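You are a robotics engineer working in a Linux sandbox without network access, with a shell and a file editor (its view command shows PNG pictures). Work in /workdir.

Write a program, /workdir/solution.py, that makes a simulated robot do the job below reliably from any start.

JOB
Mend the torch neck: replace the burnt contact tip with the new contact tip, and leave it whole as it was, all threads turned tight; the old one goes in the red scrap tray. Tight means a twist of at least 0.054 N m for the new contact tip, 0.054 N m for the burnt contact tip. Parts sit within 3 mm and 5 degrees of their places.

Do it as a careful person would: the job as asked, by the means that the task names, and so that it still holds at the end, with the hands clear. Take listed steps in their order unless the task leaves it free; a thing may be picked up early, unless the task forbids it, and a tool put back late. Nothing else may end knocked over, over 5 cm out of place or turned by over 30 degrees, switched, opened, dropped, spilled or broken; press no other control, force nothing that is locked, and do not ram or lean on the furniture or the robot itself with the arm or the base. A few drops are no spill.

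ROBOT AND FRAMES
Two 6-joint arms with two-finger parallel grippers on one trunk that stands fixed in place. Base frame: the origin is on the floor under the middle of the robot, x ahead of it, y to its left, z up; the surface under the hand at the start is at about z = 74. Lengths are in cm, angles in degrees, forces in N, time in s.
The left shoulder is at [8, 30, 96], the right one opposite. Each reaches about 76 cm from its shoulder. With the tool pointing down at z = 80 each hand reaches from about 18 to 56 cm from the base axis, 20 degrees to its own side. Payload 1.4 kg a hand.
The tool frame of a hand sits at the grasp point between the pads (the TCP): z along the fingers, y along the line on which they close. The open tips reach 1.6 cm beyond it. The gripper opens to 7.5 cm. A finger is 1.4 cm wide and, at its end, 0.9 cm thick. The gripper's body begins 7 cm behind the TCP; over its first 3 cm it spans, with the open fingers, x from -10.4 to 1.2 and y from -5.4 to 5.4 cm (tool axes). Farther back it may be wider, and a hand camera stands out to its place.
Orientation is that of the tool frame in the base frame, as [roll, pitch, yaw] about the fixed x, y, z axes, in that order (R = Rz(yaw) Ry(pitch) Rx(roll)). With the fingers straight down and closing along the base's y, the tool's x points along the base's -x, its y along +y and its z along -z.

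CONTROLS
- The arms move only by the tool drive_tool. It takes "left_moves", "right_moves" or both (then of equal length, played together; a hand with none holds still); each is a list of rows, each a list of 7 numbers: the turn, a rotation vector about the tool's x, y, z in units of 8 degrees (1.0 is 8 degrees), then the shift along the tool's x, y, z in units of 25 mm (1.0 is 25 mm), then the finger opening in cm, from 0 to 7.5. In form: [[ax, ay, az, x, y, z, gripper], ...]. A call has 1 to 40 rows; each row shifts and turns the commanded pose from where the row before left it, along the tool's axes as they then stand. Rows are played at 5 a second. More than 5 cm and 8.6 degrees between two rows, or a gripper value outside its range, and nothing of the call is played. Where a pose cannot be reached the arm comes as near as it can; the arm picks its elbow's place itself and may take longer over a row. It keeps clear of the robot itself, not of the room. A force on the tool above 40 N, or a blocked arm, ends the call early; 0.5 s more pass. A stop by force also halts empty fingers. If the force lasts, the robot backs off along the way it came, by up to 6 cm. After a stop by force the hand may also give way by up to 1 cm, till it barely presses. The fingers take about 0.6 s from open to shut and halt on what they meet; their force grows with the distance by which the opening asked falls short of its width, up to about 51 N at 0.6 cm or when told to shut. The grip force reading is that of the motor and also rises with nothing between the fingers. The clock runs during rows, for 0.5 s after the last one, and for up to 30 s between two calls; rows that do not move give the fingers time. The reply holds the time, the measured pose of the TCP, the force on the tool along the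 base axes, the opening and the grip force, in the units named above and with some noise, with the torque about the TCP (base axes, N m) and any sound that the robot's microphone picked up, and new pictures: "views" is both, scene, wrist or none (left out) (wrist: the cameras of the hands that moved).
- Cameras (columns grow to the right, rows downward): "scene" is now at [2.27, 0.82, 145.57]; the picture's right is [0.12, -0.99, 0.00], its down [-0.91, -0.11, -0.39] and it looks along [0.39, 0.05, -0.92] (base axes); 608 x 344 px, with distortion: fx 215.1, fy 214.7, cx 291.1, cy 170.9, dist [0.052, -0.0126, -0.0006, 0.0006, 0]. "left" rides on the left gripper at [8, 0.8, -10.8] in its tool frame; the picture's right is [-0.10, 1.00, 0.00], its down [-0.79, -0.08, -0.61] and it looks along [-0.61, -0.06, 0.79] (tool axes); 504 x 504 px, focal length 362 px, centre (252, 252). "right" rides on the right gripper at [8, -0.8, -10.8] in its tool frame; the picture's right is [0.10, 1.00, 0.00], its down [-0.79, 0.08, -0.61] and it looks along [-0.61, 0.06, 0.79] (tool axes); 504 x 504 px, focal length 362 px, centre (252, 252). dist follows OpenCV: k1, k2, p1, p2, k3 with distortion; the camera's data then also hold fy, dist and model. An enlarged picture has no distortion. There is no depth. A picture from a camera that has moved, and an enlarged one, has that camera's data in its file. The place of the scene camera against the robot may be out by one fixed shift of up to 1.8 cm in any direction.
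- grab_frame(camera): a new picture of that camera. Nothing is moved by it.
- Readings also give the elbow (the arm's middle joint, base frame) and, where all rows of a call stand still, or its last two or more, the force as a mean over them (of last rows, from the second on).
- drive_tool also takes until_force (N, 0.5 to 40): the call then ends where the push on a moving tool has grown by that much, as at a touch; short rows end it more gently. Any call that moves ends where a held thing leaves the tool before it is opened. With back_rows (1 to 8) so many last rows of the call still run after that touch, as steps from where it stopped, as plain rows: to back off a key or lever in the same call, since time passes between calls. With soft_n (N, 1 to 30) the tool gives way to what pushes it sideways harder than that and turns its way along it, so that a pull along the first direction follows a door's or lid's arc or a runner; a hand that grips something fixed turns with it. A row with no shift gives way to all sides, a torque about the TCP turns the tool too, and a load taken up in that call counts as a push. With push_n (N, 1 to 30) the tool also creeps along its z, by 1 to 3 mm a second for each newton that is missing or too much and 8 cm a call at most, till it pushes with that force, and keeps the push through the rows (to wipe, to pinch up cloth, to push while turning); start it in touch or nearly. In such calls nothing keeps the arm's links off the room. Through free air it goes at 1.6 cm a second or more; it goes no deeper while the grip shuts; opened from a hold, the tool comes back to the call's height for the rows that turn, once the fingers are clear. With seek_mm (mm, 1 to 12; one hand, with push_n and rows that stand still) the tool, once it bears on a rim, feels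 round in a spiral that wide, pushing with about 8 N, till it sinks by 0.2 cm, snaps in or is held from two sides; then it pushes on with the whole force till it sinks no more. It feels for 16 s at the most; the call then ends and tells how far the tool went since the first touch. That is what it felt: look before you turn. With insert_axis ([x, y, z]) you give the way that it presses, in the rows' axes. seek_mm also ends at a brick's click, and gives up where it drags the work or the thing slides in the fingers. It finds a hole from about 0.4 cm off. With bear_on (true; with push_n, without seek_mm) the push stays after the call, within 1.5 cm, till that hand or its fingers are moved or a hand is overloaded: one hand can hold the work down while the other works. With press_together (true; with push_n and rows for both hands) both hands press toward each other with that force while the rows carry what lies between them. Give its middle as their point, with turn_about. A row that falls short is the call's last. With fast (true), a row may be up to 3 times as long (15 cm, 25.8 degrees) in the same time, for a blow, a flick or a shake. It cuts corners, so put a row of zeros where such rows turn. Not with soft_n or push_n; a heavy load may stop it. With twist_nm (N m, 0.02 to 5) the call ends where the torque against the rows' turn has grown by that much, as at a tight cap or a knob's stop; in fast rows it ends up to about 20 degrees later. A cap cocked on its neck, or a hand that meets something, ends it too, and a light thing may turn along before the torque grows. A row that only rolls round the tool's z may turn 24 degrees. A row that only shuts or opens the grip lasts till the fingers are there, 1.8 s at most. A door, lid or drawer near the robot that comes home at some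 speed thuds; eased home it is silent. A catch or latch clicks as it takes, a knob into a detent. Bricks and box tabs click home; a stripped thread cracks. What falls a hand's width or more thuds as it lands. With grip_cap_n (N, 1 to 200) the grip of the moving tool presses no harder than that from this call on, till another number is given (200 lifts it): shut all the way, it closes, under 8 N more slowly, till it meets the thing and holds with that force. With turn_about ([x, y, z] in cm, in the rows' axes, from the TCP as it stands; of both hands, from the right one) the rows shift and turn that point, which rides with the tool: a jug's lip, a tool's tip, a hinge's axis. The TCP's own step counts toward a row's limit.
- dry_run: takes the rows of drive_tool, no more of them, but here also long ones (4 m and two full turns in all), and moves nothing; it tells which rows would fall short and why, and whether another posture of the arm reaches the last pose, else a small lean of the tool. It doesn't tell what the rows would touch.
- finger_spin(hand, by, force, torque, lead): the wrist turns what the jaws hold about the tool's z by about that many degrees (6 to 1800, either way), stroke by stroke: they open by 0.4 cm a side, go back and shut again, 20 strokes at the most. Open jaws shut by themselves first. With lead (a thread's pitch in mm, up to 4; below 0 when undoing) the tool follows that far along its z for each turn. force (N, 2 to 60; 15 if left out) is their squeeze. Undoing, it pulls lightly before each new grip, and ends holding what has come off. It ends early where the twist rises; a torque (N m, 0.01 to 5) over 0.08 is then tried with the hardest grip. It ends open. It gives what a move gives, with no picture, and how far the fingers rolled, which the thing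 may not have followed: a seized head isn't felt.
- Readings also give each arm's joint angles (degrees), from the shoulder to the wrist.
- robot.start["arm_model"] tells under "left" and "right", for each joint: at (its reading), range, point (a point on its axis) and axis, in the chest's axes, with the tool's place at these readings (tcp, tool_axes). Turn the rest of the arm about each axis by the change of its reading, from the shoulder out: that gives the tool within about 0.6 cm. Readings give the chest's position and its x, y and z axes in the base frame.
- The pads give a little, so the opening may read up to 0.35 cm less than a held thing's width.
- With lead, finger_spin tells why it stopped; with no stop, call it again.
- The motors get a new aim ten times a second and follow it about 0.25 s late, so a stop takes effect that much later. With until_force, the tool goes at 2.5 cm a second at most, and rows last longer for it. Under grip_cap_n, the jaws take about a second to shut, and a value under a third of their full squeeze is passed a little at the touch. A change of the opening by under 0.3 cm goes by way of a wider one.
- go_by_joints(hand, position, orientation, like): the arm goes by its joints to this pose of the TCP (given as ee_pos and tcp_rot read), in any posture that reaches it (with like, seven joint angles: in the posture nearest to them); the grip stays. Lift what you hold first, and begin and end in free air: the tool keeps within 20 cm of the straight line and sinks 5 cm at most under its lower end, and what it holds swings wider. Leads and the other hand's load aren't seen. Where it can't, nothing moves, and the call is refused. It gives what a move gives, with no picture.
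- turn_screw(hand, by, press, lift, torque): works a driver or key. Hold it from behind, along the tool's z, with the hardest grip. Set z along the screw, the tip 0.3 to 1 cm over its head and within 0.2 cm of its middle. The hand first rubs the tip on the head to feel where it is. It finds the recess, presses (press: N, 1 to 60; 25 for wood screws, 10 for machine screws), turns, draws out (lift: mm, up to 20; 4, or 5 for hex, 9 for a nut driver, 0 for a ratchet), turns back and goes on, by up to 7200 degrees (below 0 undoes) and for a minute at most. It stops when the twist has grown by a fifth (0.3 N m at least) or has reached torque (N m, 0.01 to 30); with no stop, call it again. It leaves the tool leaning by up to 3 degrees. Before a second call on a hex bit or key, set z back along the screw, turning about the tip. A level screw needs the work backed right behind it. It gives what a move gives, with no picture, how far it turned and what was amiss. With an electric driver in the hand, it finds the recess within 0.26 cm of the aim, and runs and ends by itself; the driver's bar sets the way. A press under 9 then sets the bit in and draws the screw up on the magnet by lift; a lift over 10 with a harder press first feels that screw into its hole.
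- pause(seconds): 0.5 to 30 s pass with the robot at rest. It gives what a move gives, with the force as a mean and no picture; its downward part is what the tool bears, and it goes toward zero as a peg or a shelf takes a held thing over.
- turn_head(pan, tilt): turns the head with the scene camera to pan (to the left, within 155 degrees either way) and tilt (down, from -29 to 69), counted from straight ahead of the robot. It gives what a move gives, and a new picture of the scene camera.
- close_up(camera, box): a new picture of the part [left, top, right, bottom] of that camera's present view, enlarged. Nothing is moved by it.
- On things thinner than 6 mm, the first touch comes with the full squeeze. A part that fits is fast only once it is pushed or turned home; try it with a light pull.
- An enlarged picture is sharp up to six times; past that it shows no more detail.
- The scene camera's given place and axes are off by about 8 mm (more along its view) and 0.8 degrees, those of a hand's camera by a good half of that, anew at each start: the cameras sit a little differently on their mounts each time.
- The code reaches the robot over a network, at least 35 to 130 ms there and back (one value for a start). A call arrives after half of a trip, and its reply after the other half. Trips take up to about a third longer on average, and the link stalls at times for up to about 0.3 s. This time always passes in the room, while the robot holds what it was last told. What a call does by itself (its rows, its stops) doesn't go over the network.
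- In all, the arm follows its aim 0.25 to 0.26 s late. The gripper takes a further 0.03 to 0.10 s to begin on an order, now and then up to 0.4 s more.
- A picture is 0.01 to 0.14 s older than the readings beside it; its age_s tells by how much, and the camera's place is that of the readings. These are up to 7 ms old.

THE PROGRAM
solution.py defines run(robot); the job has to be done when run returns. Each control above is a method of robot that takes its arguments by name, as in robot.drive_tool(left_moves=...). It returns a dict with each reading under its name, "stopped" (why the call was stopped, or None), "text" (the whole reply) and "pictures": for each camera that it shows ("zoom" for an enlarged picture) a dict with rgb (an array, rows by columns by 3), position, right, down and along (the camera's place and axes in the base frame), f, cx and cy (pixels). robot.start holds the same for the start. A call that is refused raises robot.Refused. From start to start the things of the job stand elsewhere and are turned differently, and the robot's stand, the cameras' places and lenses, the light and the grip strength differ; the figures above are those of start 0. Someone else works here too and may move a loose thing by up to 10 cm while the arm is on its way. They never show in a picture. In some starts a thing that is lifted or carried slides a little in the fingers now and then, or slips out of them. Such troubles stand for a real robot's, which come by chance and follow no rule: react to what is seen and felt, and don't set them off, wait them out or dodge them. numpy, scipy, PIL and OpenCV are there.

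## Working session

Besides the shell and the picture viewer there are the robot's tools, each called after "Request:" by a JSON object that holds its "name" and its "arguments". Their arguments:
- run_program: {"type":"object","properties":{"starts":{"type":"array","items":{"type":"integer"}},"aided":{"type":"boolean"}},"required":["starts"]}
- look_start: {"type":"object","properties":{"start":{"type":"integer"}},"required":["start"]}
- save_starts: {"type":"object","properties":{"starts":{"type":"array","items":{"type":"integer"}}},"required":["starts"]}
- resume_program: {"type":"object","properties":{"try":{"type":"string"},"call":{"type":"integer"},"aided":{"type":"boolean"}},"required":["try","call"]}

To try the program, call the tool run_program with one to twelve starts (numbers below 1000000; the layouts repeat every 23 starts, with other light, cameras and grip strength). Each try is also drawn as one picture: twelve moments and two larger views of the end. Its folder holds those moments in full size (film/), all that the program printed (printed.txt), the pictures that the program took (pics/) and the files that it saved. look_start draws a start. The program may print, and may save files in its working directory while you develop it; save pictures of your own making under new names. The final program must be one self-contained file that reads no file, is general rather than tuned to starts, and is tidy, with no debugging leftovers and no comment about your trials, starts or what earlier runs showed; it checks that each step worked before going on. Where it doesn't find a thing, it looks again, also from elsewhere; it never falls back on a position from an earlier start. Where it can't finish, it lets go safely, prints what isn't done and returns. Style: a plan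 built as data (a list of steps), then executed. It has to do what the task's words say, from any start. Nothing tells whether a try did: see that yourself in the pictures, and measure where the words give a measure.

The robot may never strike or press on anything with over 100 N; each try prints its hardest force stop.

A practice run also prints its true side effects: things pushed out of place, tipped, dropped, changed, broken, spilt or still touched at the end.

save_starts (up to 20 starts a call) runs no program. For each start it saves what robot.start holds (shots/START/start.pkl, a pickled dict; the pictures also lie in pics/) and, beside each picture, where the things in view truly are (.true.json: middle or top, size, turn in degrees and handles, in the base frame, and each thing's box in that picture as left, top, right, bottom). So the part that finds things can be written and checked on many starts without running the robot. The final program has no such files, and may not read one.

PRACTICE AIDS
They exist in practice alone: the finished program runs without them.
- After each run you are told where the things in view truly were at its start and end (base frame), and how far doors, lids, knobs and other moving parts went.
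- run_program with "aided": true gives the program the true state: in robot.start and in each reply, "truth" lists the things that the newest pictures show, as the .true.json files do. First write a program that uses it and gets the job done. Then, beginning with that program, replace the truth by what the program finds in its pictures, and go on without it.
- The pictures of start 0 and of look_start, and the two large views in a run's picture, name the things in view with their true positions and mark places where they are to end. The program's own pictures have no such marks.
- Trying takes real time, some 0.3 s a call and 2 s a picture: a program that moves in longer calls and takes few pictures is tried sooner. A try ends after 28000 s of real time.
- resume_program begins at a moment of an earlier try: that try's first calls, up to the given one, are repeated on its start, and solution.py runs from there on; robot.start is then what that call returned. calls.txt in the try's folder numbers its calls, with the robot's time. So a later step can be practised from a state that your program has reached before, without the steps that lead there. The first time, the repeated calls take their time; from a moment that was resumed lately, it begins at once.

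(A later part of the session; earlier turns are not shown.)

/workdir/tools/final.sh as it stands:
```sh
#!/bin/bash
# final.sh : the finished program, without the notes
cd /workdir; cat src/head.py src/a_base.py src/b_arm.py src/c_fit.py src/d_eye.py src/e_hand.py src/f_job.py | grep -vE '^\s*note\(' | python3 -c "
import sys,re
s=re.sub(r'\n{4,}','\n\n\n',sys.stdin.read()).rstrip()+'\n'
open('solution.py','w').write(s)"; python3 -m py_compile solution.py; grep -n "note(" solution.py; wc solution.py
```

```bash
cd /workdir; cp -r src bak/src_c7; bash tools/final.sh; sed -n 1,440p solution.py
```

```text
  1965  12594 101412 solution.py
"""Replace the burnt contact tip of a torch neck with the new one.

The job is the list PLAN at the end of this file. Each of its steps has an action and a test of whether it is done;
run() always takes the first step that is not done, so that after a slip or a miss it goes on from where things are.

The head camera finds the things on the bench. The hand camera, once calibrated on the neck, fits models of the
turned parts to its pictures, and the joints are nudged against their friction till the part is where it should be.
Lengths are in cm, angles in degrees unless radians are named, and forces in N.
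"""
import collections
import functools
import itertools
import math

import cv2
import numpy as np
from scipy.ndimage import gaussian_filter1d
from scipy.optimize import least_squares
from scipy.spatial.transform import Rotation

UP = np.array([0.0, 0.0, 1.0])
TABLE = 74.0


class Trouble(Exception):
    """A step did not work out."""


# ---------------------------------------------------------------- geometry

def unit(v):
    return v / np.linalg.norm(v, axis=-1, keepdims=True)


def turn(vector):
    """Rotation matrix of a rotation vector in radians."""
    return cv2.Rodrigues(np.array(vector, float))[0]


def turn_vector(matrix):
    return Rotation.from_matrix(matrix).as_rotvec()


def pose(rotation, position):
    out = np.eye(4)
    out[:3, :3], out[:3, 3] = rotation, position
    return out


def apply(frame, points):
    return np.asarray(points) @ frame[:3, :3].T + frame[:3, 3]


def shifted(frame, shift):
    return pose(frame[:3, :3], frame[:3, 3] + shift)


def swung(frame, pivot, vector):
    """The frame turned about a point of the room."""
    rotation = turn(vector)
    return pose(rotation @ frame[:3, :3], pivot + rotation @ (frame[:3, 3] - pivot))


def blend(a, b, share):
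    rotation = a[:3, :3] @ turn(share * turn_vector(a[:3, :3].T @ b[:3, :3]))
    return pose(rotation, a[:3, 3] + share * (b[:3, 3] - a[:3, 3]))


def heading(yaw):
    return np.array([math.cos(math.radians(yaw)), math.sin(math.radians(yaw)), 0.0])


def yaw_of(vector):
    return math.degrees(math.atan2(vector[1], vector[0]))


def wrapped(degrees):
    return (degrees + 180) % 360 - 180


def flat_pose(point, yaw):
    """A frame that lies on the bench."""
    return pose(turn(UP * math.radians(yaw)), [point[0], point[1], TABLE])


def backed(tool, distance):
    return shifted(tool, -distance * tool[:3, 2])


def tool_pose(point, yaw, lean, held=(0.0, 0.0, 0.0)):
    """Fingers down, leaning toward yaw, with the tool's point `held` at `point`."""
    rotation = turn(UP * math.radians(yaw)) @ turn([0, -math.radians(lean), 0]) @ np.diag([-1.0, 1.0, -1.0])
    return pose(rotation, np.asarray(point) - rotation @ held)


def angle(a, b):
    return math.degrees(math.acos(np.clip(unit(a) @ unit(b), -1, 1)))


def camera_pose(picture):
    axes = np.array([picture["right"], picture["down"], picture["along"]]).T
    return pose(Rotation.from_matrix(axes).as_matrix(), picture["position"])


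def pixel(picture, points):
    """Array indices (column, row) of points given in the camera's frame."""
    flat = points[..., :2] / points[..., 2:]
    k = picture.get("dist", (0, 0))
    r2 = (flat ** 2).sum(-1, keepdims=True)
    flat = flat * (1 + k[0] * r2 + k[1] * r2 ** 2)
    return flat * [picture["f"], picture.get("fy", picture["f"])] + [picture["cx"] - 0.5, picture["cy"] - 0.5]


def ray(picture, pixels):
    """Directions (z = 1) in the camera's frame of pixels of an undistorted picture."""
    flat = (np.asarray(pixels, float) + 0.5 - [picture["cx"], picture["cy"]]) / picture["f"]
    return np.concatenate([flat, np.ones_like(flat[..., :1])], -1)


def ground(picture, pixels, level):
    """Where the rays of pixels meet a level plane."""
    camera = picture["camera"]
    rays = ray(picture, pixels) @ camera[:3, :3].T
    return camera[:3, 3] + rays * (level - camera[2, 3]) / np.minimum(rays[..., 2:], -1e-3)


# ---------------------------------------------------------------- the arm

JOINTS = [0, 1, 3, 4, 5, 6]
FRICTION = np.array([0.4, 1.7, 1.05, 1.1, 1.05, 0.8])    # degrees by which a moving joint trails its aim
SCATTER = np.array([0.12, 0.3, 0.25, 0.2, 0.18, 0.18])   # degrees by which a short move misses
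STIFFNESS = np.array([1.4, 1.4, 1.4, 0.18, 0.18, 0.18])  # N m for each degree by which a joint trails
PLAY = np.array([0.17, 0, 0, 0, 0, 0])                   # degrees of backlash to either side
# Errors that are calibrated: joint zeros, sag, camera shift, camera turn, shift of the whole arm.
ERROR_SIZE = np.array([2.0] * 6 + [1.5] * 3 + [0.45] * 3 + [0.5] * 3 + [2.0, 2.0, 0.1])
HAND_CORNERS = np.array([(-10.4, y, z) for y in (-5.4, 0, 5.4) for z in (-6.5, -10)]
                        + [(1.2, -5.4, -8), (1.2, 5.4, -8), (10.3, 0, -12), (0, 0, 1.6), (-7.9, 0, -18), (-4.4, 0, -26)])


class Arm:
    """One arm: its kinematics, the calibration of its errors, and moves that make up for friction."""

    def __init__(self, robot, side):
        self.robot, self.side = robot, side
        model = robot.start["arm_model"][side]
        chest = np.array(robot.start["chest position"])
        self.zero = np.array(model["at"])[JOINTS]
        self.limits = np.array(model["range"])[JOINTS]
        self.points = np.array(model["point"])[JOINTS] + chest
        self.axes = unit(np.array(model["axis"])[JOINTS])
        self.home = pose(Rotation.from_matrix(np.array(model["tool_axes"]).T).as_matrix(), model["tcp"] + chest)
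        self.mount = np.linalg.inv(self.home) @ camera_pose(robot.start["pictures"][side])
        self.errors = np.zeros(len(ERROR_SIZE))
        self.lag = np.array([FRICTION, FRICTION])
        self.slack = np.zeros(6)
        self.q = self.zero.copy()
        self.aim = None
        self.grip = 7.5
        self.cast = 1.0
        self.read(robot.start)

    # -- kinematics

    def chain(self, q):
        """Tool pose and Jacobian (per radian) for joint angles."""
        rotation, shift, axes, points = np.eye(3), np.zeros(3), np.empty((6, 3)), np.empty((6, 3))
        for j in range(6):
            axes[j], points[j] = rotation @ self.axes[j], rotation @ self.points[j] + shift
            step = turn(axes[j] * math.radians(q[j] - self.zero[j]))
            rotation, shift = step @ rotation, points[j] + step @ (shift - points[j])
        tool = pose(rotation, shift) @ self.home
        return tool, np.vstack([np.cross(axes, tool[:3, 3] - points).T, axes.T])

    def invert(self, tool, seed):
        """Joint angles near the seed for a tool pose, or None."""
        q, weight = np.array(seed, float), np.array([1, 1, 1, 20, 20, 20.0])
        for _ in range(30):
            now, jacobian = self.chain(q)
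            miss = np.r_[tool[:3, 3] - now[:3, 3], turn_vector(tool[:3, :3] @ now[:3, :3].T)] * weight
            if np.linalg.norm(miss) < 1e-3:
                return q
            jacobian = jacobian * weight[:, None]
            step = np.degrees(np.linalg.solve(jacobian.T @ jacobian + 0.05 * np.eye(6), jacobian.T @ miss))
            q += step * min(1, 20 / np.abs(step).max())
        return None

    def levers(self, q):
        """How much the hand's weight loads the three pitch joints."""
        tool, jacobian = self.chain(q)
        arm = tool[:3, :3] @ [-4.0, 0.0, -11.0]
        return -(jacobian[2] + np.cross(jacobian[3:].T, arm)[:, 2])[1:4] / 30

    def bias(self, q, slack, errors=None):
        """True joint angles less their readings."""
        errors = self.errors if errors is None else errors
        return errors[:6] + np.r_[0, errors[6:9] * self.levers(q), 0, 0] - slack

    def tool(self, q=None, slack=None, errors=None):
        """Where the tool truly is."""
        q, slack = self.q if q is None else q, self.slack if slack is None else slack
        errors = self.errors if errors is None else errors
        return shifted(self.chain(q + self.bias(q, slack, errors))[0], errors[15:])

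    def eye(self, errors=None):
        """The hand camera's true pose in the tool's frame."""
        errors = self.errors if errors is None else errors
        return pose(turn(np.radians(errors[12:15])) @ self.mount[:3, :3], self.mount[:3, 3] + errors[9:12])

    def camera(self):
        return self.tool() @ self.eye()

    def yaw(self):
        return yaw_of(self.tool()[:3, 1]) - 90

    def bearing(self, point):
        return yaw_of(point - self.errors[15:] - self.points[0])

    def reach(self, point):
        return np.linalg.norm((point - self.points[0])[:2])

    def seed(self, tool):
        """Joint angles from which the search for a pose converges."""
        bearing = self.bearing(tool[:3, 3])
        roll = wrapped(yaw_of(tool[:3, 1]) - 90 - bearing)
        return np.array([bearing * self.axes[0][2], 25, 90, 55, 90, roll * self.axes[5][2]])

    def solve(self, tool, seed=None, margin=3.0):
        """Readings at which the tool truly has this pose, well inside the joints' ranges, or None."""
        true = self.invert(shifted(tool, -self.errors[15:]), self.seed(tool) if seed is None else seed)
        if true is None:
            return None
        q = true - self.bias(true, self.slack)
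        q = true - self.bias(q, self.slack)
        inside = (q > self.limits[:, 0] + margin).all() and (q < self.limits[:, 1] - margin).all()
        return q if inside and q[2] > 26 + 2 * margin and self.body_gap(q) > margin - 1.5 else None

    def body_gap(self, q):
        """How far the hand is from the robot's stand, its trunk and the arm's own foot."""
        corners = apply(self.chain(q)[0], HAND_CORNERS)
        x, y, z = corners.T
        foot = np.linalg.norm((corners - self.points[0])[:, :2], axis=1)
        return min(np.maximum(x - 17, z - 90).min(), np.maximum(x - 16.5, np.abs(y) - 15).min(), foot.min() - 8.5, 80 - q[2] / 2)

    # -- talking to the robot

    def read(self, reply):
        side = self.side
        rough = np.array(reply[side + "_joint angles"])[JOINTS]
        rotation = Rotation.from_euler("xyz", reply[side + "_tcp_rot"], degrees=True).as_matrix()
        fine = self.invert(pose(rotation, reply[side + "_ee_pos"]), rough)
        q = rough if fine is None or np.abs(fine - rough).max() > 1 else fine
        self.slack = np.clip(self.slack + q - self.q, -PLAY, PLAY)
        self.q, self.reply = q, reply
        self.opening = reply[side + "_opening"]
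        self.force = np.array(reply[side + "_force"])
        self.moment = np.array(reply[side + "_moment"])

    def anchor(self):
        """Make the commanded pose a known one: the pose that the hand has now."""
        q = np.clip(self.q, self.limits[:, 0] + 1, self.limits[:, 1] - 1)
        tool = self.chain(q)[0]
        euler = Rotation.from_matrix(tool[:3, :3]).as_euler("xyz", degrees=True)
        self.read(self.robot.go_by_joints(hand=self.side, position=tool[:3, 3].tolist(), orientation=euler.tolist()))
        self.aim = q

    def send(self, aims, grip=None, **options):
        """Play joint aims as rows."""
        if self.aim is None:
            self.anchor()
        grips = np.broadcast_to(self.grip if grip is None else grip, len(aims))
        rows, last = [], self.aim
        for aim, opening in zip(aims, grips):
            aim = np.clip(aim, self.limits[:, 0] + 0.5, self.limits[:, 1] - 0.5)
            for count in itertools.count(1):
                tools = [self.chain(last + (aim - last) * k / count)[0] for k in range(count + 1)]
                steps = [np.linalg.inv(a) @ b for a, b in zip(tools, tools[1:])]
                part = np.array([np.r_[np.degrees(turn_vector(s[:3, :3])) / 8, s[:3, 3] / 2.5, opening] for s in steps])
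                if np.linalg.norm(part[:, :3], axis=1).max() < 1.05 and np.linalg.norm(part[:, 3:6], axis=1).max() < 1.9:
                    break
            rows += part.tolist()
            last = aim
        self.aim, self.grip = last, float(grips[-1])
        for first in range(0, len(rows), 40):
            self.drive(rows[first:first + 40], **options)

    def drive(self, rows, **options):
        reply = self.robot.drive_tool(**{self.side + "_moves": rows}, **options)
        self.read(reply)
        if reply["stopped"] or "out of reach" in reply["text"]:
            self.aim = None
            raise Trouble("the %s arm stopped: %s" % (self.side, reply["stopped"] or "out of reach"))

    # -- moves

    def led(self, path):
        """Aims that make the joints follow a path of joint angles in spite of their friction."""
        aims, last, way = [], self.q, np.zeros(6)
        moving = np.ptp([last] + path, axis=0) > 0.7 * SCATTER
        for q in path:
            way = np.clip(way + (q - last) / 0.06, -1, 1) * moving
            aims.append(q + way * np.where(way > 0, self.lag[0], self.lag[1]))
            last = q
        return aims

    def follow(self, path, grip=None, **options):
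        """Run along a path of joint angles and come to rest at its end."""
        aims = self.led(path)
        self.send(aims + [aims[-1]] * 2 + [path[-1]], grip, **options)

    def trace(self, tools):
        """Joint angles along a row of true tool poses."""
        path = [self.q]
        for tool in tools:
            path.append(self.solve(tool, path[-1], margin=0.5))
            if path[-1] is None:
                raise Trouble("a place is out of the %s arm's reach" % self.side)
        return path[1:]

    def line(self, target, step=1.0):
        """Joint angles along the straight way to a true tool pose."""
        start = self.tool()
        far = np.linalg.norm(target[:3, 3] - start[:3, 3])
        swing = np.degrees(np.linalg.norm(turn_vector(start[:3, :3].T @ target[:3, :3])))
        count = max(1, math.ceil(far / step), math.ceil(swing / 4))
        return self.trace(blend(start, target, k / count) for k in range(1, count + 1))

    def arc(self, start, pivot, degrees, rise=0.0):
        """Joint angles for a turn about an upright axis."""
        count = max(1, math.ceil(abs(degrees) / 5))
        shares = np.arange(1, count + 1) / count
        return self.trace(shifted(swung(start, pivot, UP * math.radians(degrees * s)), UP * rise * s) for s in shares)

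    def sweep(self, q, start=None):
        """Joint angles on the direct way between two postures."""
        start = self.q if start is None else start
        far = np.linalg.norm(self.chain(q)[0][:3, 3] - self.chain(start)[0][:3, 3])
        count = max(1, math.ceil(np.abs((q - start) / [4, 4, 5, 5, 5, 7]).max()), math.ceil(far / 2))
        return [start + (q - start) * k / count for k in range(1, count + 1)]

    def slide(self, target, step=1.0, grip=None):
        self.follow(self.line(target, step), grip)

    def motions(self, point):
        """How a point of the tool moves (a column for each joint, per radian)."""
        tool, jacobian = self.chain(self.q)
        return jacobian[:3] + np.cross(jacobian[3:].T, tool[:3, :3] @ point).T

    def shoulder_way(self, point):
        """How a point of the tool moves when the shoulder alone raises it by 1 cm, and the joints' turn for that."""
        way = self.motions(point)[:, 1]
        return way / way[2], np.eye(6)[1] * math.degrees(1 / way[2])

    def per_newton(self, point):
        """By how much the joints' aims must lead for a point of the tool to push straight down with 1 N."""
        return -self.motions(point)[2] / 100 / STIFFNESS

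    def bob(self, point, level):
        """Bring a point of the tool to a level by the shoulder alone; friction keeps the other joints still."""
        self.anchor()
        step = self.shoulder_way(point)[1] * (level - apply(self.tool(), point)[2])
        self.follow([self.q + step * share for share in np.linspace(0.2, 1, 5)])

    def miss(self, target, point, tolerance, way=UP):
        """How far a point of the tool and the tool's attitude are from a target, in units of the tolerance
        (tool x, tool y, height, tilt, yaw), and how the joints change that. A miss along `way` is one of height."""
        now, jacobian = self.tool(), self.chain(self.q)[1]
        across = unit(now[:3, 1] * [1, 1, 0])
        scale = np.zeros((6, 6))
        scale[:3, :3] = np.array([np.cross(UP, across), across, UP]) / np.array(tolerance[:3])[:, None]
        scale[:2, 2] = -scale[:2, :2] @ way[:2]
        scale[3:, 3:] = np.diag(1 / np.radians([tolerance[3], tolerance[3], tolerance[4]]))
        jacobian[:3] = self.motions(point)
        miss = np.r_[apply(target, point) - apply(now, point), turn_vector(target[:3, :3] @ now[:3, :3].T)]
        return scale @ miss, scale @ jacobian * math.pi / 180

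    def nudge(self, miss, jacobian):
        """Move those joints that are likely to leave the least miss, and learn their friction.
        Returns whether any move promised a gain."""
        best, step = 0.8 * (miss ** 2).sum(), np.zeros(6)
        for count in range(1, 7):
            for chosen in map(list, itertools.combinations(range(6), count)):
                part = jacobian[:, chosen]
                change = np.linalg.solve(part.T @ part + 0.01 * np.eye(count), part.T @ miss)
                scatter = np.maximum(SCATTER[chosen], 1.6 * SCATTER[chosen] - np.abs(change))
                cost = ((miss - part @ change) ** 2).sum() + ((part * scatter) ** 2).sum()
                if cost < best:
                    best, step = cost, np.zeros(6)
                    step[chosen] = change
        if not step.any():
            return False
        way = np.sign(step)
        before, goal = self.q, self.q + step + np.abs(way) * (way * PLAY - self.slack)
        aim = goal + way * np.where(way > 0, self.lag[0], self.lag[1])
        self.send([aim] * 3 + [goal])
        for j in np.flatnonzero(way):
            row = int(way[j] < 0)
            trailed = (aim[j] - self.q[j]) * way[j]
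            moved = (self.q[j] - before[j]) * way[j] > 0.08
            lag = self.lag[row, j] + (0.4 * (trailed - self.lag[row, j]) if moved else 0.12)
            self.lag[row, j] = np.clip(lag, 0.4 * FRICTION[j], 1.8 * FRICTION[j])
        return True

    def settle(self, target, point, tolerance, tries=6, way=UP):
        """Nudge the joints till the tool is within the tolerance of a target. Returns the miss that is left."""
        self.anchor()
        miss, jacobian = self.miss(target, point, tolerance, way)
        for _ in range(tries):
            if np.abs(miss).max() < 1 or not self.nudge(miss, jacobian):
                break
            miss, jacobian = self.miss(target, point, tolerance, way)
        return np.abs(miss).max()

    def fingers(self, opening, rows=4, **options):
        """Set the opening with the arm at rest."""
        if self.aim is None:
            self.anchor()
        self.send([self.aim] * rows, opening, **options)

    # -- pictures

    def snap(self):
        picture = self.robot.grab_frame(camera=self.side)["pictures"][self.side]
        self.cast = colour_cast(picture["rgb"])
        return dict(picture, camera=self.camera(), cast=self.cast)

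    def zoom(self, points, border=12, most=6):
        """An enlarged picture that takes in these points, given in the hand camera's frame."""
        view = self.robot.start["pictures"][self.side]
        size, pixels = len(view["rgb"]), pixel(view, np.reshape(points, (-1, 3)))
        low, high = pixels.min(0), pixels.max(0)
        half = int(np.clip((high - low).max() / 2 + border, size / 2 / most, size / 2))
        x, y = np.clip((low + high) / 2, half, size - half).astype(int).tolist()
        reply = self.robot.close_up(camera=self.side, box=[x - half, y - half, x + half, y + half])
        return dict(reply["pictures"]["zoom"], camera=self.camera(), cast=self.cast)

# ---------------------------------------------------------------- seeing turned parts

class Shape:
    """A turned part as (radius, height) outlines: its solid, and the edges and colour that show."""
```

```bash
cd /workdir; sed -n 440,880p solution.py
```

```text
    def __init__(self, solid, sides, rings, painted, middle):
        self.solid, self.sides, self.rings = np.array(solid), sides, rings
        self.painted, self.middle = np.array(painted), middle
        self.radius, self.length = self.solid.max(0)

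    def edges(self, origin, axis):
        """Points, tangents and outward marks of the edges that a camera at (0, 0, 0) sees."""
        height = -origin @ axis
        toward = -origin - height * axis
        distance = np.linalg.norm(toward)
        frame = np.array([toward / distance, np.cross(axis, toward / distance), axis])
        points, tangents = [], []
        for (r0, h0), (r1, h1), count in self.sides:
            slope = (r1 - r0) / (h1 - h0)
            cos = np.clip((r0 + slope * (height - h0)) / distance, -1, 1)
            share = (np.arange(count) + 0.5) / count
            for sin in np.sqrt(1 - cos ** 2) * np.array([1, -1]):
                radius = r0 + (r1 - r0) * share
                points.append(np.c_[radius * cos, radius * sin, h0 + (h1 - h0) * share])
                tangents.append(np.tile([slope * cos, slope * sin, 1], (count, 1)))
        for radius, level, count in self.rings:
            phase = (np.arange(count) + 0.5) * 2 * np.pi / count
            points.append(np.c_[radius * np.cos(phase), radius * np.sin(phase), np.full(count, level)])
            tangents.append(np.c_[-np.sin(phase), np.cos(phase), np.zeros(count)])
        points, tangents = np.vstack(points), np.vstack(tangents)
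        along = np.r_[np.arange(0.02, 0.6, 0.04), np.arange(0.6, 8, 0.15)]
        rays = points[:, None] + unit([distance, 0, height] - points)[:, None] * along[:, None]
        wall = np.interp(rays[..., 2], self.solid[:, 1], self.solid[:, 0], left=-1, right=-1)
        seen = ~(np.hypot(rays[..., 0], rays[..., 1]) < wall - 0.006).any(1)
        return origin + points @ frame, tangents @ frame, seen

    def hull(self, origin, axis, outline=None):
        """Circles of points round the part."""
        outline = self.solid if outline is None else outline
        x = unit(np.cross(axis, [0.3, 0.2, 0.9] if abs(axis[2]) < 0.8 else [1.0, 0, 0]))
        phase = np.linspace(0, 2 * np.pi, 24, endpoint=False)[:, None]
        circle = np.cos(phase) * x + np.sin(phase) * np.cross(axis, x)
        return origin + outline[:, 1, None, None] * axis + outline[:, 0, None, None] * circle

    def mask(self, picture, origin, axis, size, offset=(0, 0), outline=None):
        mask = np.zeros(size, np.uint8)
        circles = (pixel(picture, self.hull(origin, axis, self.painted if outline is None else outline)) + offset) * 16
        for a, b in zip(circles, circles[1:]):
            cv2.fillConvexPoly(mask, cv2.convexHull(np.vstack([a, b]).astype(np.int32)), 1, shift=4)
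        return mask


NECK = Shape(solid=[(1.236, -1.6), (1.24, 0), (1.24, 4.383), (0.694, 6.9)],
             sides=[((1.236, -1.45), (1.236, -0.1), 8), ((1.24, 0.1), (1.24, 4.383), 28), ((1.24, 4.383), (0.694, 6.9), 18)],
             rings=[(0.694, 6.9, 40), (0.465, 6.9, 40), (1.24, 0, 40), (1.236, -1.59, 40), (1.24, 1.515, 40)],
             painted=[(1.24, 0), (1.24, 4.383), (0.694, 6.9)], middle=3.5)
NOZZLE = Shape(NECK.solid[1:], NECK.sides[1:], NECK.rings[:3] + NECK.rings[4:], NECK.painted, 3.5)
HOLDER = Shape(solid=[(1.236, -1.6), (1.236, 0), (0.909, 0.001), (0.909, 1.07), (0.69, 1.526), (0.69, 3.136), (0.648, 3.195)],
               sides=[((1.236, -1.5), (1.236, -0.1), 14), ((0.909, 0.1), (0.909, 1.07), 10), ((0.909, 1.07), (0.69, 1.526), 3),
                      ((0.69, 1.6), (0.69, 3.1), 16)],
               rings=[(1.236, -1.6, 44), (1.236, 0, 30), (0.909, 0.002, 40), (0.69, 2.29, 30)],
               painted=[(0.909, 0), (0.909, 1.07), (0.69, 1.526), (0.69, 3.17)], middle=1.2)
TIP = Shape(solid=[(0.38, 0), (0.38, 0.799), (0.588, 0.8), (0.588, 2.72), (0.236, 4.2)],
            sides=[((0.588, 0.9), (0.588, 2.72), 20), ((0.588, 2.72), (0.236, 4.2), 16)],
            rings=[(0.588, 0.8, 48), (0.06, 4.2, 12), (0.236, 4.2, 24)],
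            painted=[(0.38, 0), (0.38, 0.799), (0.6, 0.8), (0.6, 2.7), (0.25, 4.2)], middle=2.4)


def balanced(picture):
    """The picture's colours with the cast taken out; most of what is seen is grey."""
    return cv2.GaussianBlur(picture["rgb"].astype(np.float32) / picture["cast"], (0, 0), 0.7)


def colour_cast(rgb):
    sample = rgb[::3, ::3].reshape(-1, 3).astype(np.float32)
    sample = sample[(sample.mean(1) > 50) & (sample.max(1) < 245)]
    return np.median(sample / sample.mean(1, keepdims=True), 0).astype(np.float32)


def ramp(x, low, high):
    return np.clip((x - low) / (high - low), 0, 1)


def warm(picture, low, high, strength=0.3):
    """How surely each pixel has a warm hue between low and high (0 is red, 1 is yellow)."""
    red, green, blue = cv2.split(balanced(picture))
    hue = (green - blue) / np.maximum(red - blue, 1)
    return ramp((red - blue) / (red + 12), strength - 0.1, strength + 0.1) * ramp(hue, low - 0.05, low + 0.05) * ramp(-hue, -high - 0.05, -high + 0.05)


def copper(picture):
    return warm(picture, 0.15, 0.56)


def brass(picture):
    return warm(picture, 0.55, 0.9)


def tray_red(picture):
    return warm(picture, -0.2, 0.15, 0.45)


def plate_blue(picture):
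    red, _, blue = cv2.split(balanced(picture))
    return ramp((blue - red) / (blue + 12), 0.2, 0.36)


def sooty(picture):
    brightness = balanced(picture).max(2)
    return ramp(-brightness / np.percentile(brightness, 70), -0.62, -0.48) * (1 - tray_red(picture)) * (1 - plate_blue(picture))


def blobs(colour, gap=1):
    """The pixels (column, row) of each patch of a colour; patches less than `gap` apart count as one."""
    mask = (colour > 0.5).astype(np.uint8)
    labels = cv2.connectedComponents(cv2.dilate(mask, np.ones((gap, gap), np.uint8)))[1] * mask
    sizes = np.bincount(labels.ravel())
    return [np.argwhere(labels == k)[:, ::-1] for k in range(1, len(sizes)) if sizes[k] > 25]


def match(shape, picture, colour, origin, axis, reach):
    """Shift a part's expected outline onto the colour in the picture. Returns its origin and a score."""
    best, pad = (origin, -1.0), 160
    padded = cv2.copyMakeBorder(colour.astype(np.float32), pad, pad, pad, pad, cv2.BORDER_CONSTANT)
    centre = origin + shape.middle * axis
    for scale in (1.0, 0.93, 1.07):
        place = centre * scale - shape.middle * axis
        outline = pixel(picture, shape.hull(place, axis, shape.painted)).reshape(-1, 2)
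        rim = max(2, int(0.2 * shape.painted[:, 0].max() * 2 * picture["f"] / centre[2]))
        corner = np.floor(outline.min(0)).astype(int) - rim - 1
        size = np.ceil(outline.max(0)).astype(int) + rim + 1 - corner
        if centre[2] < 3 or (size >= np.array(padded.shape[::-1])).any():
            continue
        inside = shape.mask(picture, place, axis, size[::-1], -corner)
        around = cv2.dilate(inside, cv2.getStructuringElement(cv2.MORPH_ELLIPSE, (2 * rim + 1,) * 2)) - inside
        score = cv2.matchTemplate(padded, (inside / inside.sum() - 0.8 * around / around.sum()).astype(np.float32), cv2.TM_CCORR)
        rows, columns = np.indices(score.shape)
        shift = np.stack([columns, rows], -1) - pad - corner
        away = np.linalg.norm(shift, axis=-1) / (reach * picture["f"] / centre[2])
        at = np.unravel_index(np.argmax(np.where(away < 1, score - 0.1 * away ** 2, -9)), score.shape)
        if away[at] < 1 and score[at] > best[1]:
            found = ray(picture, pixel(picture, centre) + shift[at]) * centre[2] * scale
            best = (found - shape.middle * axis, float(score[at]))
    return best


def nearest_edges(image, pixels, normals, reach):
    """Offset along each normal of the likeliest edge, and its strength."""
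    along = np.arange(-reach - 3, reach + 3.01, 0.5)
    profile = 0
    for side in (-1.5, 0, 1.5):
        at = (pixels[:, None] + normals[:, None] * along[:, None] + side * (normals[:, None, ::-1] * [1, -1])).astype(np.float32)
        profile = profile + cv2.remap(image, at[..., 0], at[..., 1], cv2.INTER_LINEAR, borderMode=cv2.BORDER_REPLICATE) / 3
    slope = 2 * np.linalg.norm(gaussian_filter1d(profile, max(1.6, reach / 3), axis=1, order=1), axis=2)
    peak = (slope >= np.roll(slope, 1, 1)) & (slope > np.roll(slope, -1, 1)) & (np.abs(along) <= reach)
    score = np.where(peak, np.sqrt(slope) * np.exp(-0.75 * (along / reach) ** 2), 0)
    rows, at = np.arange(len(pixels)), np.clip(score.argmax(1), 1, len(along) - 2)
    before, top, after = slope[rows, at - 1], slope[rows, at], slope[rows, at + 1]
    offset = along[at] + 0.5 * np.clip(0.5 * (before - after) / np.minimum(before - 2 * top + after, -1e-6), -1, 1)
    return offset, np.where(score.max(1) > 0, top, 0)


class Sighting:
    """A part's pose in a camera's frame, and the share of its edges that were found there."""

    def __init__(self, origin, axis, quality=0.0):
        self.origin, self.axis, self.quality = origin, axis, quality

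    def moved(self, frame):
        return Sighting(apply(frame, self.origin), frame[:3, :3] @ self.axis, self.quality)

    def at(self, height):
        return self.origin + height * self.axis

    def frame(self):
        """A frame with its z along the axis and its y as near as can be to the outer frame's y."""
        x = np.cross([0, 1, 0], self.axis)
        x = unit(x if np.linalg.norm(x) > 0.1 else np.cross(UP, self.axis))
        return pose(np.c_[x, np.cross(self.axis, x), self.axis], self.origin)

    def standing(self):
        return self.axis[2] > 0.7


def fit_edges(shape, picture, image, origin, axis, expected, doubt, hidden, reaches):
    """Pull a part's edges onto those of the picture; `doubt` (degrees) ties its axis to the expected one."""
    size = np.array(image.shape[1::-1])
    quality = 0.0
    for reach in reaches:
        points, tangents, seen = shape.edges(origin, axis)
        pixels = pixel(picture, points)
        seen &= (pixels > 4).all(1) & (pixels < size - 5).all(1) & ~hidden(points)
        if seen.sum() < 20:
            return Sighting(origin, axis, 0.0)
        points, tangents, pixels = points[seen], tangents[seen], pixels[seen]
        normals = unit(pixel(picture, points + 1e-3 * tangents) - pixels)[:, ::-1] * [-1, 1]
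        offset, strength = nearest_edges(image, pixels, normals, reach)
        trust = np.minimum(1, strength / 5) * (strength > 1.2)
        centre = origin + shape.middle * axis
        push = np.c_[normals, -(normals * points[:, :2]).sum(1) / points[:, 2]] * picture["f"] / points[:, 2:]
        first = unit(np.cross(axis, centre))
        swings = np.array([first, np.cross(axis, first)])
        jacobian = np.c_[push, np.cross(points - centre, push) @ swings.T]
        noise = max(0.45, reach / 5)
        tie = np.diag([0.05, 0.05, 0.05, 0, 0]) + np.diag([0, 0, 0, 1, 1]) * (3 * noise / math.radians(doubt)) ** 2
        wanted = np.r_[0, 0, 0, swings @ np.cross(axis, expected)]
        step = np.zeros(5)
        for spread in (3, 2, 1, 1, 1):
            weight = trust / (1 + ((offset - jacobian @ step) / (noise * spread)) ** 2)
            step = np.linalg.solve(jacobian.T @ (jacobian * weight[:, None]) + tie, jacobian.T @ (weight * offset) + tie @ wanted)
        axis = turn(step[3:] @ swings) @ axis
        origin = centre + step[:3] - shape.middle * axis
        quality = float(np.mean((strength > 1.2) * np.exp(-0.5 * ((offset - jacobian @ step) / 0.8) ** 2)))
    return Sighting(origin, axis, quality)


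def fit(shape, picture, origin, axis, doubt, hidden):
    """The best of several edge fits that start round a guess."""
    red, green, blue = cv2.split(picture["rgb"].astype(np.float32))
    image = np.dstack([(red + green + blue) * 0.233, red - blue, (red + blue) / 2 - green])
    centre = origin + shape.middle * axis
    first = unit(np.cross(axis, centre))
    fits = []
    for scale, tilt, reach in [(1, 0, 5), (1, 0, 18), (1, 1, 10), (1, -1, 10), (0.96, 0, 10), (1.04, 0, 10)]:
        guess = turn(first * math.radians(tilt * min(doubt, 5))) @ axis
        reaches = [r for r in (18, 14, 10, 10, 7, 7, 5, 5, 3, 3, 2.5, 2.5) if r <= reach]
        fits.append(fit_edges(shape, picture, image, centre * scale - shape.middle * guess, guess, axis, doubt, hidden, reaches))
    return max(fits, key=lambda found: found.quality)


def spot(shape, picture, colour):
    """Poses in the room, standing or lying on the bench, in which a part would explain a patch of its colour.
    For each patch a list of them, the likeliest first; the quality is the overlap with the patch."""
    to_camera, patches = np.linalg.inv(picture["camera"]), []
    for blob in blobs(colour):
        middle, guesses = blob.mean(0), []
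        for axis in [UP] + [heading(yaw) for yaw in range(0, 360, 6)]:
            level = TABLE + (shape.middle if axis[2] else shape.radius)
            guess = Sighting(ground(picture, middle, level) - shape.middle * axis, axis)
            seen = guess.moved(to_camera)
            span = shape.length * picture["f"] / max(seen.at(shape.middle)[2], 8)
            if np.ptp(blob, axis=0).max() > 1.4 * span or len(blob) < 0.05 * span ** 2:
                continue
            size = int(3 * span)
            mask = shape.mask(picture, seen.origin, seen.axis, (size, size), size / 2 - middle)
            if not mask.any():
                continue
            centre = np.argwhere(mask).mean(0)[::-1]
            columns, rows = np.clip(np.rint(blob - middle + centre), 0, size - 1).astype(int).T
            shared = mask[rows, columns].sum()
            origin = ground(picture, middle - centre + size / 2, level) - shape.middle * axis
            guesses.append(Sighting(origin, axis, shared / (len(blob) + mask.sum() - shared) + 0.1 * axis[2]))
        if guesses:
            patches.append(sorted(guesses, key=lambda guess: -guess.quality))
    return patches


# ---------------------------------------------------------------- the bench

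NECK_HEIGHT = 10.4     # of the nozzle's foot over the bench; the heights below are counted from that foot
MOUTH_HEIGHT = 3.2     # where the holder's threaded bore opens
SEAT_HEIGHT = 2.4      # the foot of a tip that is screwed home
TRAY_SIZE = np.array([6.5, 4.5, 2.8])
TRAY_FLOOR = 0.4
# Boxes (two corners, rounding) in a frame that has its origin under the neck and its x toward the clamp.
FIXTURE = [((2.3, -3.8, 0), (13.7, 3.8, 1.2), 0), ((6, -1.6, 0), (16, 1.6, 6), 0),
           ((0, -0.8, 2.8), (7, 0.8, 5.2), 0.7), ((-0.8, -0.8, 4), (0.8, 0.8, 9), 0.7),
           ((-1.25, -1.25, 8), (1.25, 1.25, 11.6), 1.1), ((-0.7, -0.7, 10), (0.7, 0.7, 13.7), 0.6),
           ((-18, -1.6, 0), (-10, 1.6, 0.8), 0), ((-16, -1.6, 0), (-12, 1.6, 1.4), 0)]
TRAY_WALLS = [((-6.5, -4.5, 0), (6.5, -3.9, 2.8), 0), ((-6.5, 3.9, 0), (6.5, 4.5, 2.8), 0),
              ((-6.5, -4.5, 0), (-5.9, 4.5, 2.8), 0), ((5.9, -4.5, 0), (6.5, 4.5, 2.8), 0)]
# The leaflet, in a frame at the lower edge of its large blue drawing: x up its slope, z out of its face.
LEAFLET = [((-3, -12.5, -6), (30, 30, 0), 0)]
LEAFLET_SLOPE = 54
# The top view of the bench: its corner (x, y), the size of a cell, and the number of cells.
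MAP_CORNER, MAP_CELL, MAP_CELLS = np.array([10.0, -48.0]), 0.25, (300, 384)


class Part:
    """A loose part. `place` is its pose in the room, or None while it is in the hand or lost."""

    def __init__(self, name, shape, colour, grip):
        self.name, self.shape, self.colour, self.grip = name, shape, colour, grip
        self.place = None
        self.likely = []        # places at which the head sees something like the part
        self.doubted = False    # whether it has been reached for in vain
        self.tried = []         # the grips of those tries
        self.turned = 0.0       # by how much it has been turned about the upright in putting it down

    def middle(self):
        return self.place.at(self.shape.middle)


def box_distances(points, frame, boxes):
    """How far each point is from the nearest of some boxes; less than 0 inside one."""
    local, nearest = (points - frame[:3, 3]) @ frame[:3, :3], np.inf
    for low, high, rounding in boxes:
        out = np.maximum(low - local, local - high) + rounding
        nearest = np.minimum(nearest, np.sqrt((np.maximum(out, 0) ** 2).sum(1)) + np.minimum(out.max(1), 0) - rounding)
    return nearest


def cell_of(points):
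    cells = np.rint((np.asarray(points)[..., :2] - MAP_CORNER) / MAP_CELL).astype(int)
    return np.clip(cells, 0, np.subtract(MAP_CELLS, 1))


def top_view(picture, image, level):
    """An image laid onto a level plane, as a map of the bench; 0 where the picture does not reach."""
    cells = np.moveaxis(np.indices(MAP_CELLS), 0, -1) * MAP_CELL + MAP_CORNER
    points = apply(np.linalg.inv(picture["camera"]), np.dstack([cells, np.full(MAP_CELLS, level)]))
    points[..., 2] = np.maximum(points[..., 2], 0.1)
    at = np.clip(pixel(picture, points), -9, 9999).astype(np.float32)
    return cv2.remap(image.astype(np.float32), at[..., 0], at[..., 1], cv2.INTER_LINEAR)


def rectangle(picture, blob, level):
    """Middle, length, width and yaw of the rectangle round a patch that lies at this level."""
    centre, (a, b), yaw = cv2.minAreaRect(ground(picture, blob, level)[:, :2].astype(np.float32))
    return np.r_[centre, level], max(a, b), min(a, b), yaw + (90 if b > a else 0)


class Bench:
    """What is known of the things on the bench, and how far points are from them."""

    def __init__(self):
        self.neck = self.fixture = self.tray = self.leaflet = None
        self.nozzle = Part("nozzle", NOZZLE, copper, 2.4)
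        self.burnt = Part("burnt tip", TIP, sooty, 2.35)
        self.new = Part("new tip", TIP, copper, 2.35)
        self.parts = [self.nozzle, self.burnt, self.new]

    def on_neck(self, part):
        if part.place is None or part.place.origin[2] < self.neck[2] - 1.5:
            return False
        return np.linalg.norm((part.place.origin - self.neck)[:2]) < 0.8

    def in_tray(self, point, margin=0.0):
        return (np.abs(apply(np.linalg.inv(self.tray), point)[:2]) < TRAY_SIZE[:2] - margin).all()

    def distances(self, points, skip=()):
        """How far each point is from the nearest thing; the bench top itself is left out."""
        solids = [(self.fixture, FIXTURE), (self.tray, TRAY_WALLS), (self.leaflet, LEAFLET)]
        for part in self.parts:
            if part.place is not None and part not in skip:
                r = part.shape.radius
                solids.append((part.place.frame(), [((-r, -r, -0.2), (r, r, part.shape.length + 0.1), 0.8 * r)]))
        known = [box_distances(points, frame, boxes) for frame, boxes in solids if frame is not None]
        return functools.reduce(np.minimum, known, np.full(len(points), np.inf))

    # -- finding things in a picture

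    def find_neck(self, picture):
        """The neck is where a copper nozzle stands over the end of a blue plate."""
        best, colour, to_camera = 0.35, copper(picture), np.linalg.inv(picture["camera"])
        for blob in blobs(plate_blue(picture), 15):
            centre, length, width, yaw = rectangle(picture, blob, TABLE + 0.8)
            for way in (yaw, yaw + 180) if 9.5 < length < 12.5 and 2.8 < width < 8.7 else ():
                foot = centre - 8 * heading(way) + (NECK_HEIGHT - 0.8) * UP
                guess = Sighting(foot, UP).moved(to_camera)
                origin, score = match(NOZZLE, picture, colour, guess.origin, guess.axis, 3.0)
                score -= 0.1 * abs(width - 7.3)
                if score > best:
                    middle = pixel(picture, origin + NOZZLE.middle * guess.axis)
                    best, self.neck = score, ground(picture, middle, foot[2] + NOZZLE.middle) - NOZZLE.middle * UP
                    self.fixture = flat_pose(self.neck, way)
        return self.neck is not None

    def find_leaflet(self, picture):
        """The leaflet shows by the nearest of the long blue strips in its drawings."""
        strips = [rectangle(picture, blob, TABLE + 2.3) for blob in blobs(plate_blue(picture))]
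        strips = [s for s in strips if 11.5 < s[1] < 15.5 and 2.2 < s[2] < 5.5
                  and np.linalg.norm(apply(np.linalg.inv(self.fixture), s[0]) - [8, 0, 0]) > 7]
        if strips:
            centre, _, width, yaw = min(strips, key=lambda strip: np.linalg.norm(strip[0][:2]))
            yaw += 90 if heading(yaw + 90) @ centre > 0 else -90
            slope = turn(UP * math.radians(yaw)) @ turn([0, -math.radians(LEAFLET_SLOPE), 0])
            self.leaflet = pose(slope, centre - width / 2 * heading(yaw))

    def find_tray(self, picture):
        """Lay the tray's outline over the red in the picture; what is dark may hide a part of it."""
        red = tray_red(picture)
        evidence = top_view(picture, red - (1 - red) * (1 - sooty(picture)), TABLE + 1.5)
        evidence = cv2.GaussianBlur(evidence, (0, 0), 0.7 / MAP_CELL)
        cells = (np.moveaxis(np.indices((65, 65)), 0, -1) - 32) * MAP_CELL
        best, tray = 0.4, None
        for yaw in range(0, 180, 5):
            inside = (np.abs(cells @ flat_pose(UP, yaw)[:2, :2]) < TRAY_SIZE[:2]).all(2).astype(np.float32)
            score = cv2.filter2D(evidence, -1, inside / inside.sum(), borderType=cv2.BORDER_CONSTANT)
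            at = np.unravel_index(np.argmax(score), score.shape)
            if score[at] > best:
                best, tray = score[at], flat_pose(MAP_CORNER + np.array(at) * MAP_CELL, yaw)
        self.tray = self.tray if tray is None else tray
        return tray is not None

    def candidates(self, part, picture, colour=None):
        """The patches of a picture that may be this part, loose on the bench; the likeliest first."""
        colour, patches = part.colour(picture) if colour is None else colour, []
        mounted = [(other.shape, other.place) for other in self.parts if self.on_neck(other)]
        for shape, place in [(HOLDER, Sighting(self.neck, UP))] + mounted:
            seen = place.moved(np.linalg.inv(picture["camera"]))
            if seen.at(shape.length)[2] > 3:
                mask = shape.mask(picture, seen.origin, seen.axis, colour.shape, outline=shape.solid)
                colour = colour * (1 - cv2.dilate(mask, np.ones((3, 3), np.uint8)))
        for guesses in spot(part.shape, picture, colour):
            middle = guesses[0].at(part.shape.middle)
            if guesses[0].quality > 0.4 and np.linalg.norm(middle - self.neck) < 40:
                if not self.drawn(picture, middle) and not self.screened(picture, middle):
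                    patches.append(guesses)
        return sorted(patches, key=lambda guesses: -guesses[0].quality)

    def screened(self, picture, point):
        """Whether what seems to lie at a point is a piece of the fixture in front of it."""
        line = np.linspace(point, picture["camera"][:3, 3], 150)
        return box_distances(line[line[:, 2] > TABLE + 1.6], self.fixture, FIXTURE).min() < -0.45

    def drawn(self, picture, point):
        """Whether what seems to lie at a point is a drawing in the leaflet."""
        if self.leaflet is None:
            return False
        eye, end = apply(np.linalg.inv(self.leaflet), [picture["camera"][:3, 3], point])
        if end[2] > 0.3 or eye[2] < 1:
            return False
        return LEAFLET[0][0][1] < (eye + (end - eye) * eye[2] / (eye[2] - end[2]))[1] < LEAFLET[0][1][1]

    def bare(self, picture):
        """A map of how far each place of the bench is from the nearest edge or thing."""
        rgb = cv2.GaussianBlur(balanced(picture), (0, 0), 0.8)
        grey = rgb.mean(2)
        slope = np.hypot(*np.gradient(np.log(grey + 10)))
        plain = (slope < 0.025) & (np.ptp(rgb, axis=2) < 0.2 * grey) & (grey > 0.55 * np.median(grey))
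        labels = cv2.connectedComponents((top_view(picture, plain, TABLE) > 0.5).astype(np.uint8), connectivity=4)[1]
        near = labels[tuple(cell_of([self.neck + 10 * heading(yaw) for yaw in range(0, 360, 5)]).T)]
        bench = labels == np.bincount(near, near > 0).argmax()
        return cv2.distanceTransform(bench.astype(np.uint8), cv2.DIST_L2, 5) * MAP_CELL


# ---------------------------------------------------------------- the hand

HELD = np.array([0.0, 0.0, 1.0])    # the point between the pads through which a gripped part's axis runs
HOVER = 8.0                         # how far behind a grip the hand stops to look
CLEAR_VIEW = 0.62                   # a sighting of more than this quality is a sure one
# A fingertip and the edges of its outline, in the tool's frame with y counted outward from the pad.
FINGERTIP = np.array([0.68, 0.16, 1.42])
FINGER_EDGES = [((0.54, 0.005, 1.52), (-0.06, 0.005, 1.52), 12), ((0.64, 0.295, 1.29), (0.64, 0.46, 0.44), 12),
```

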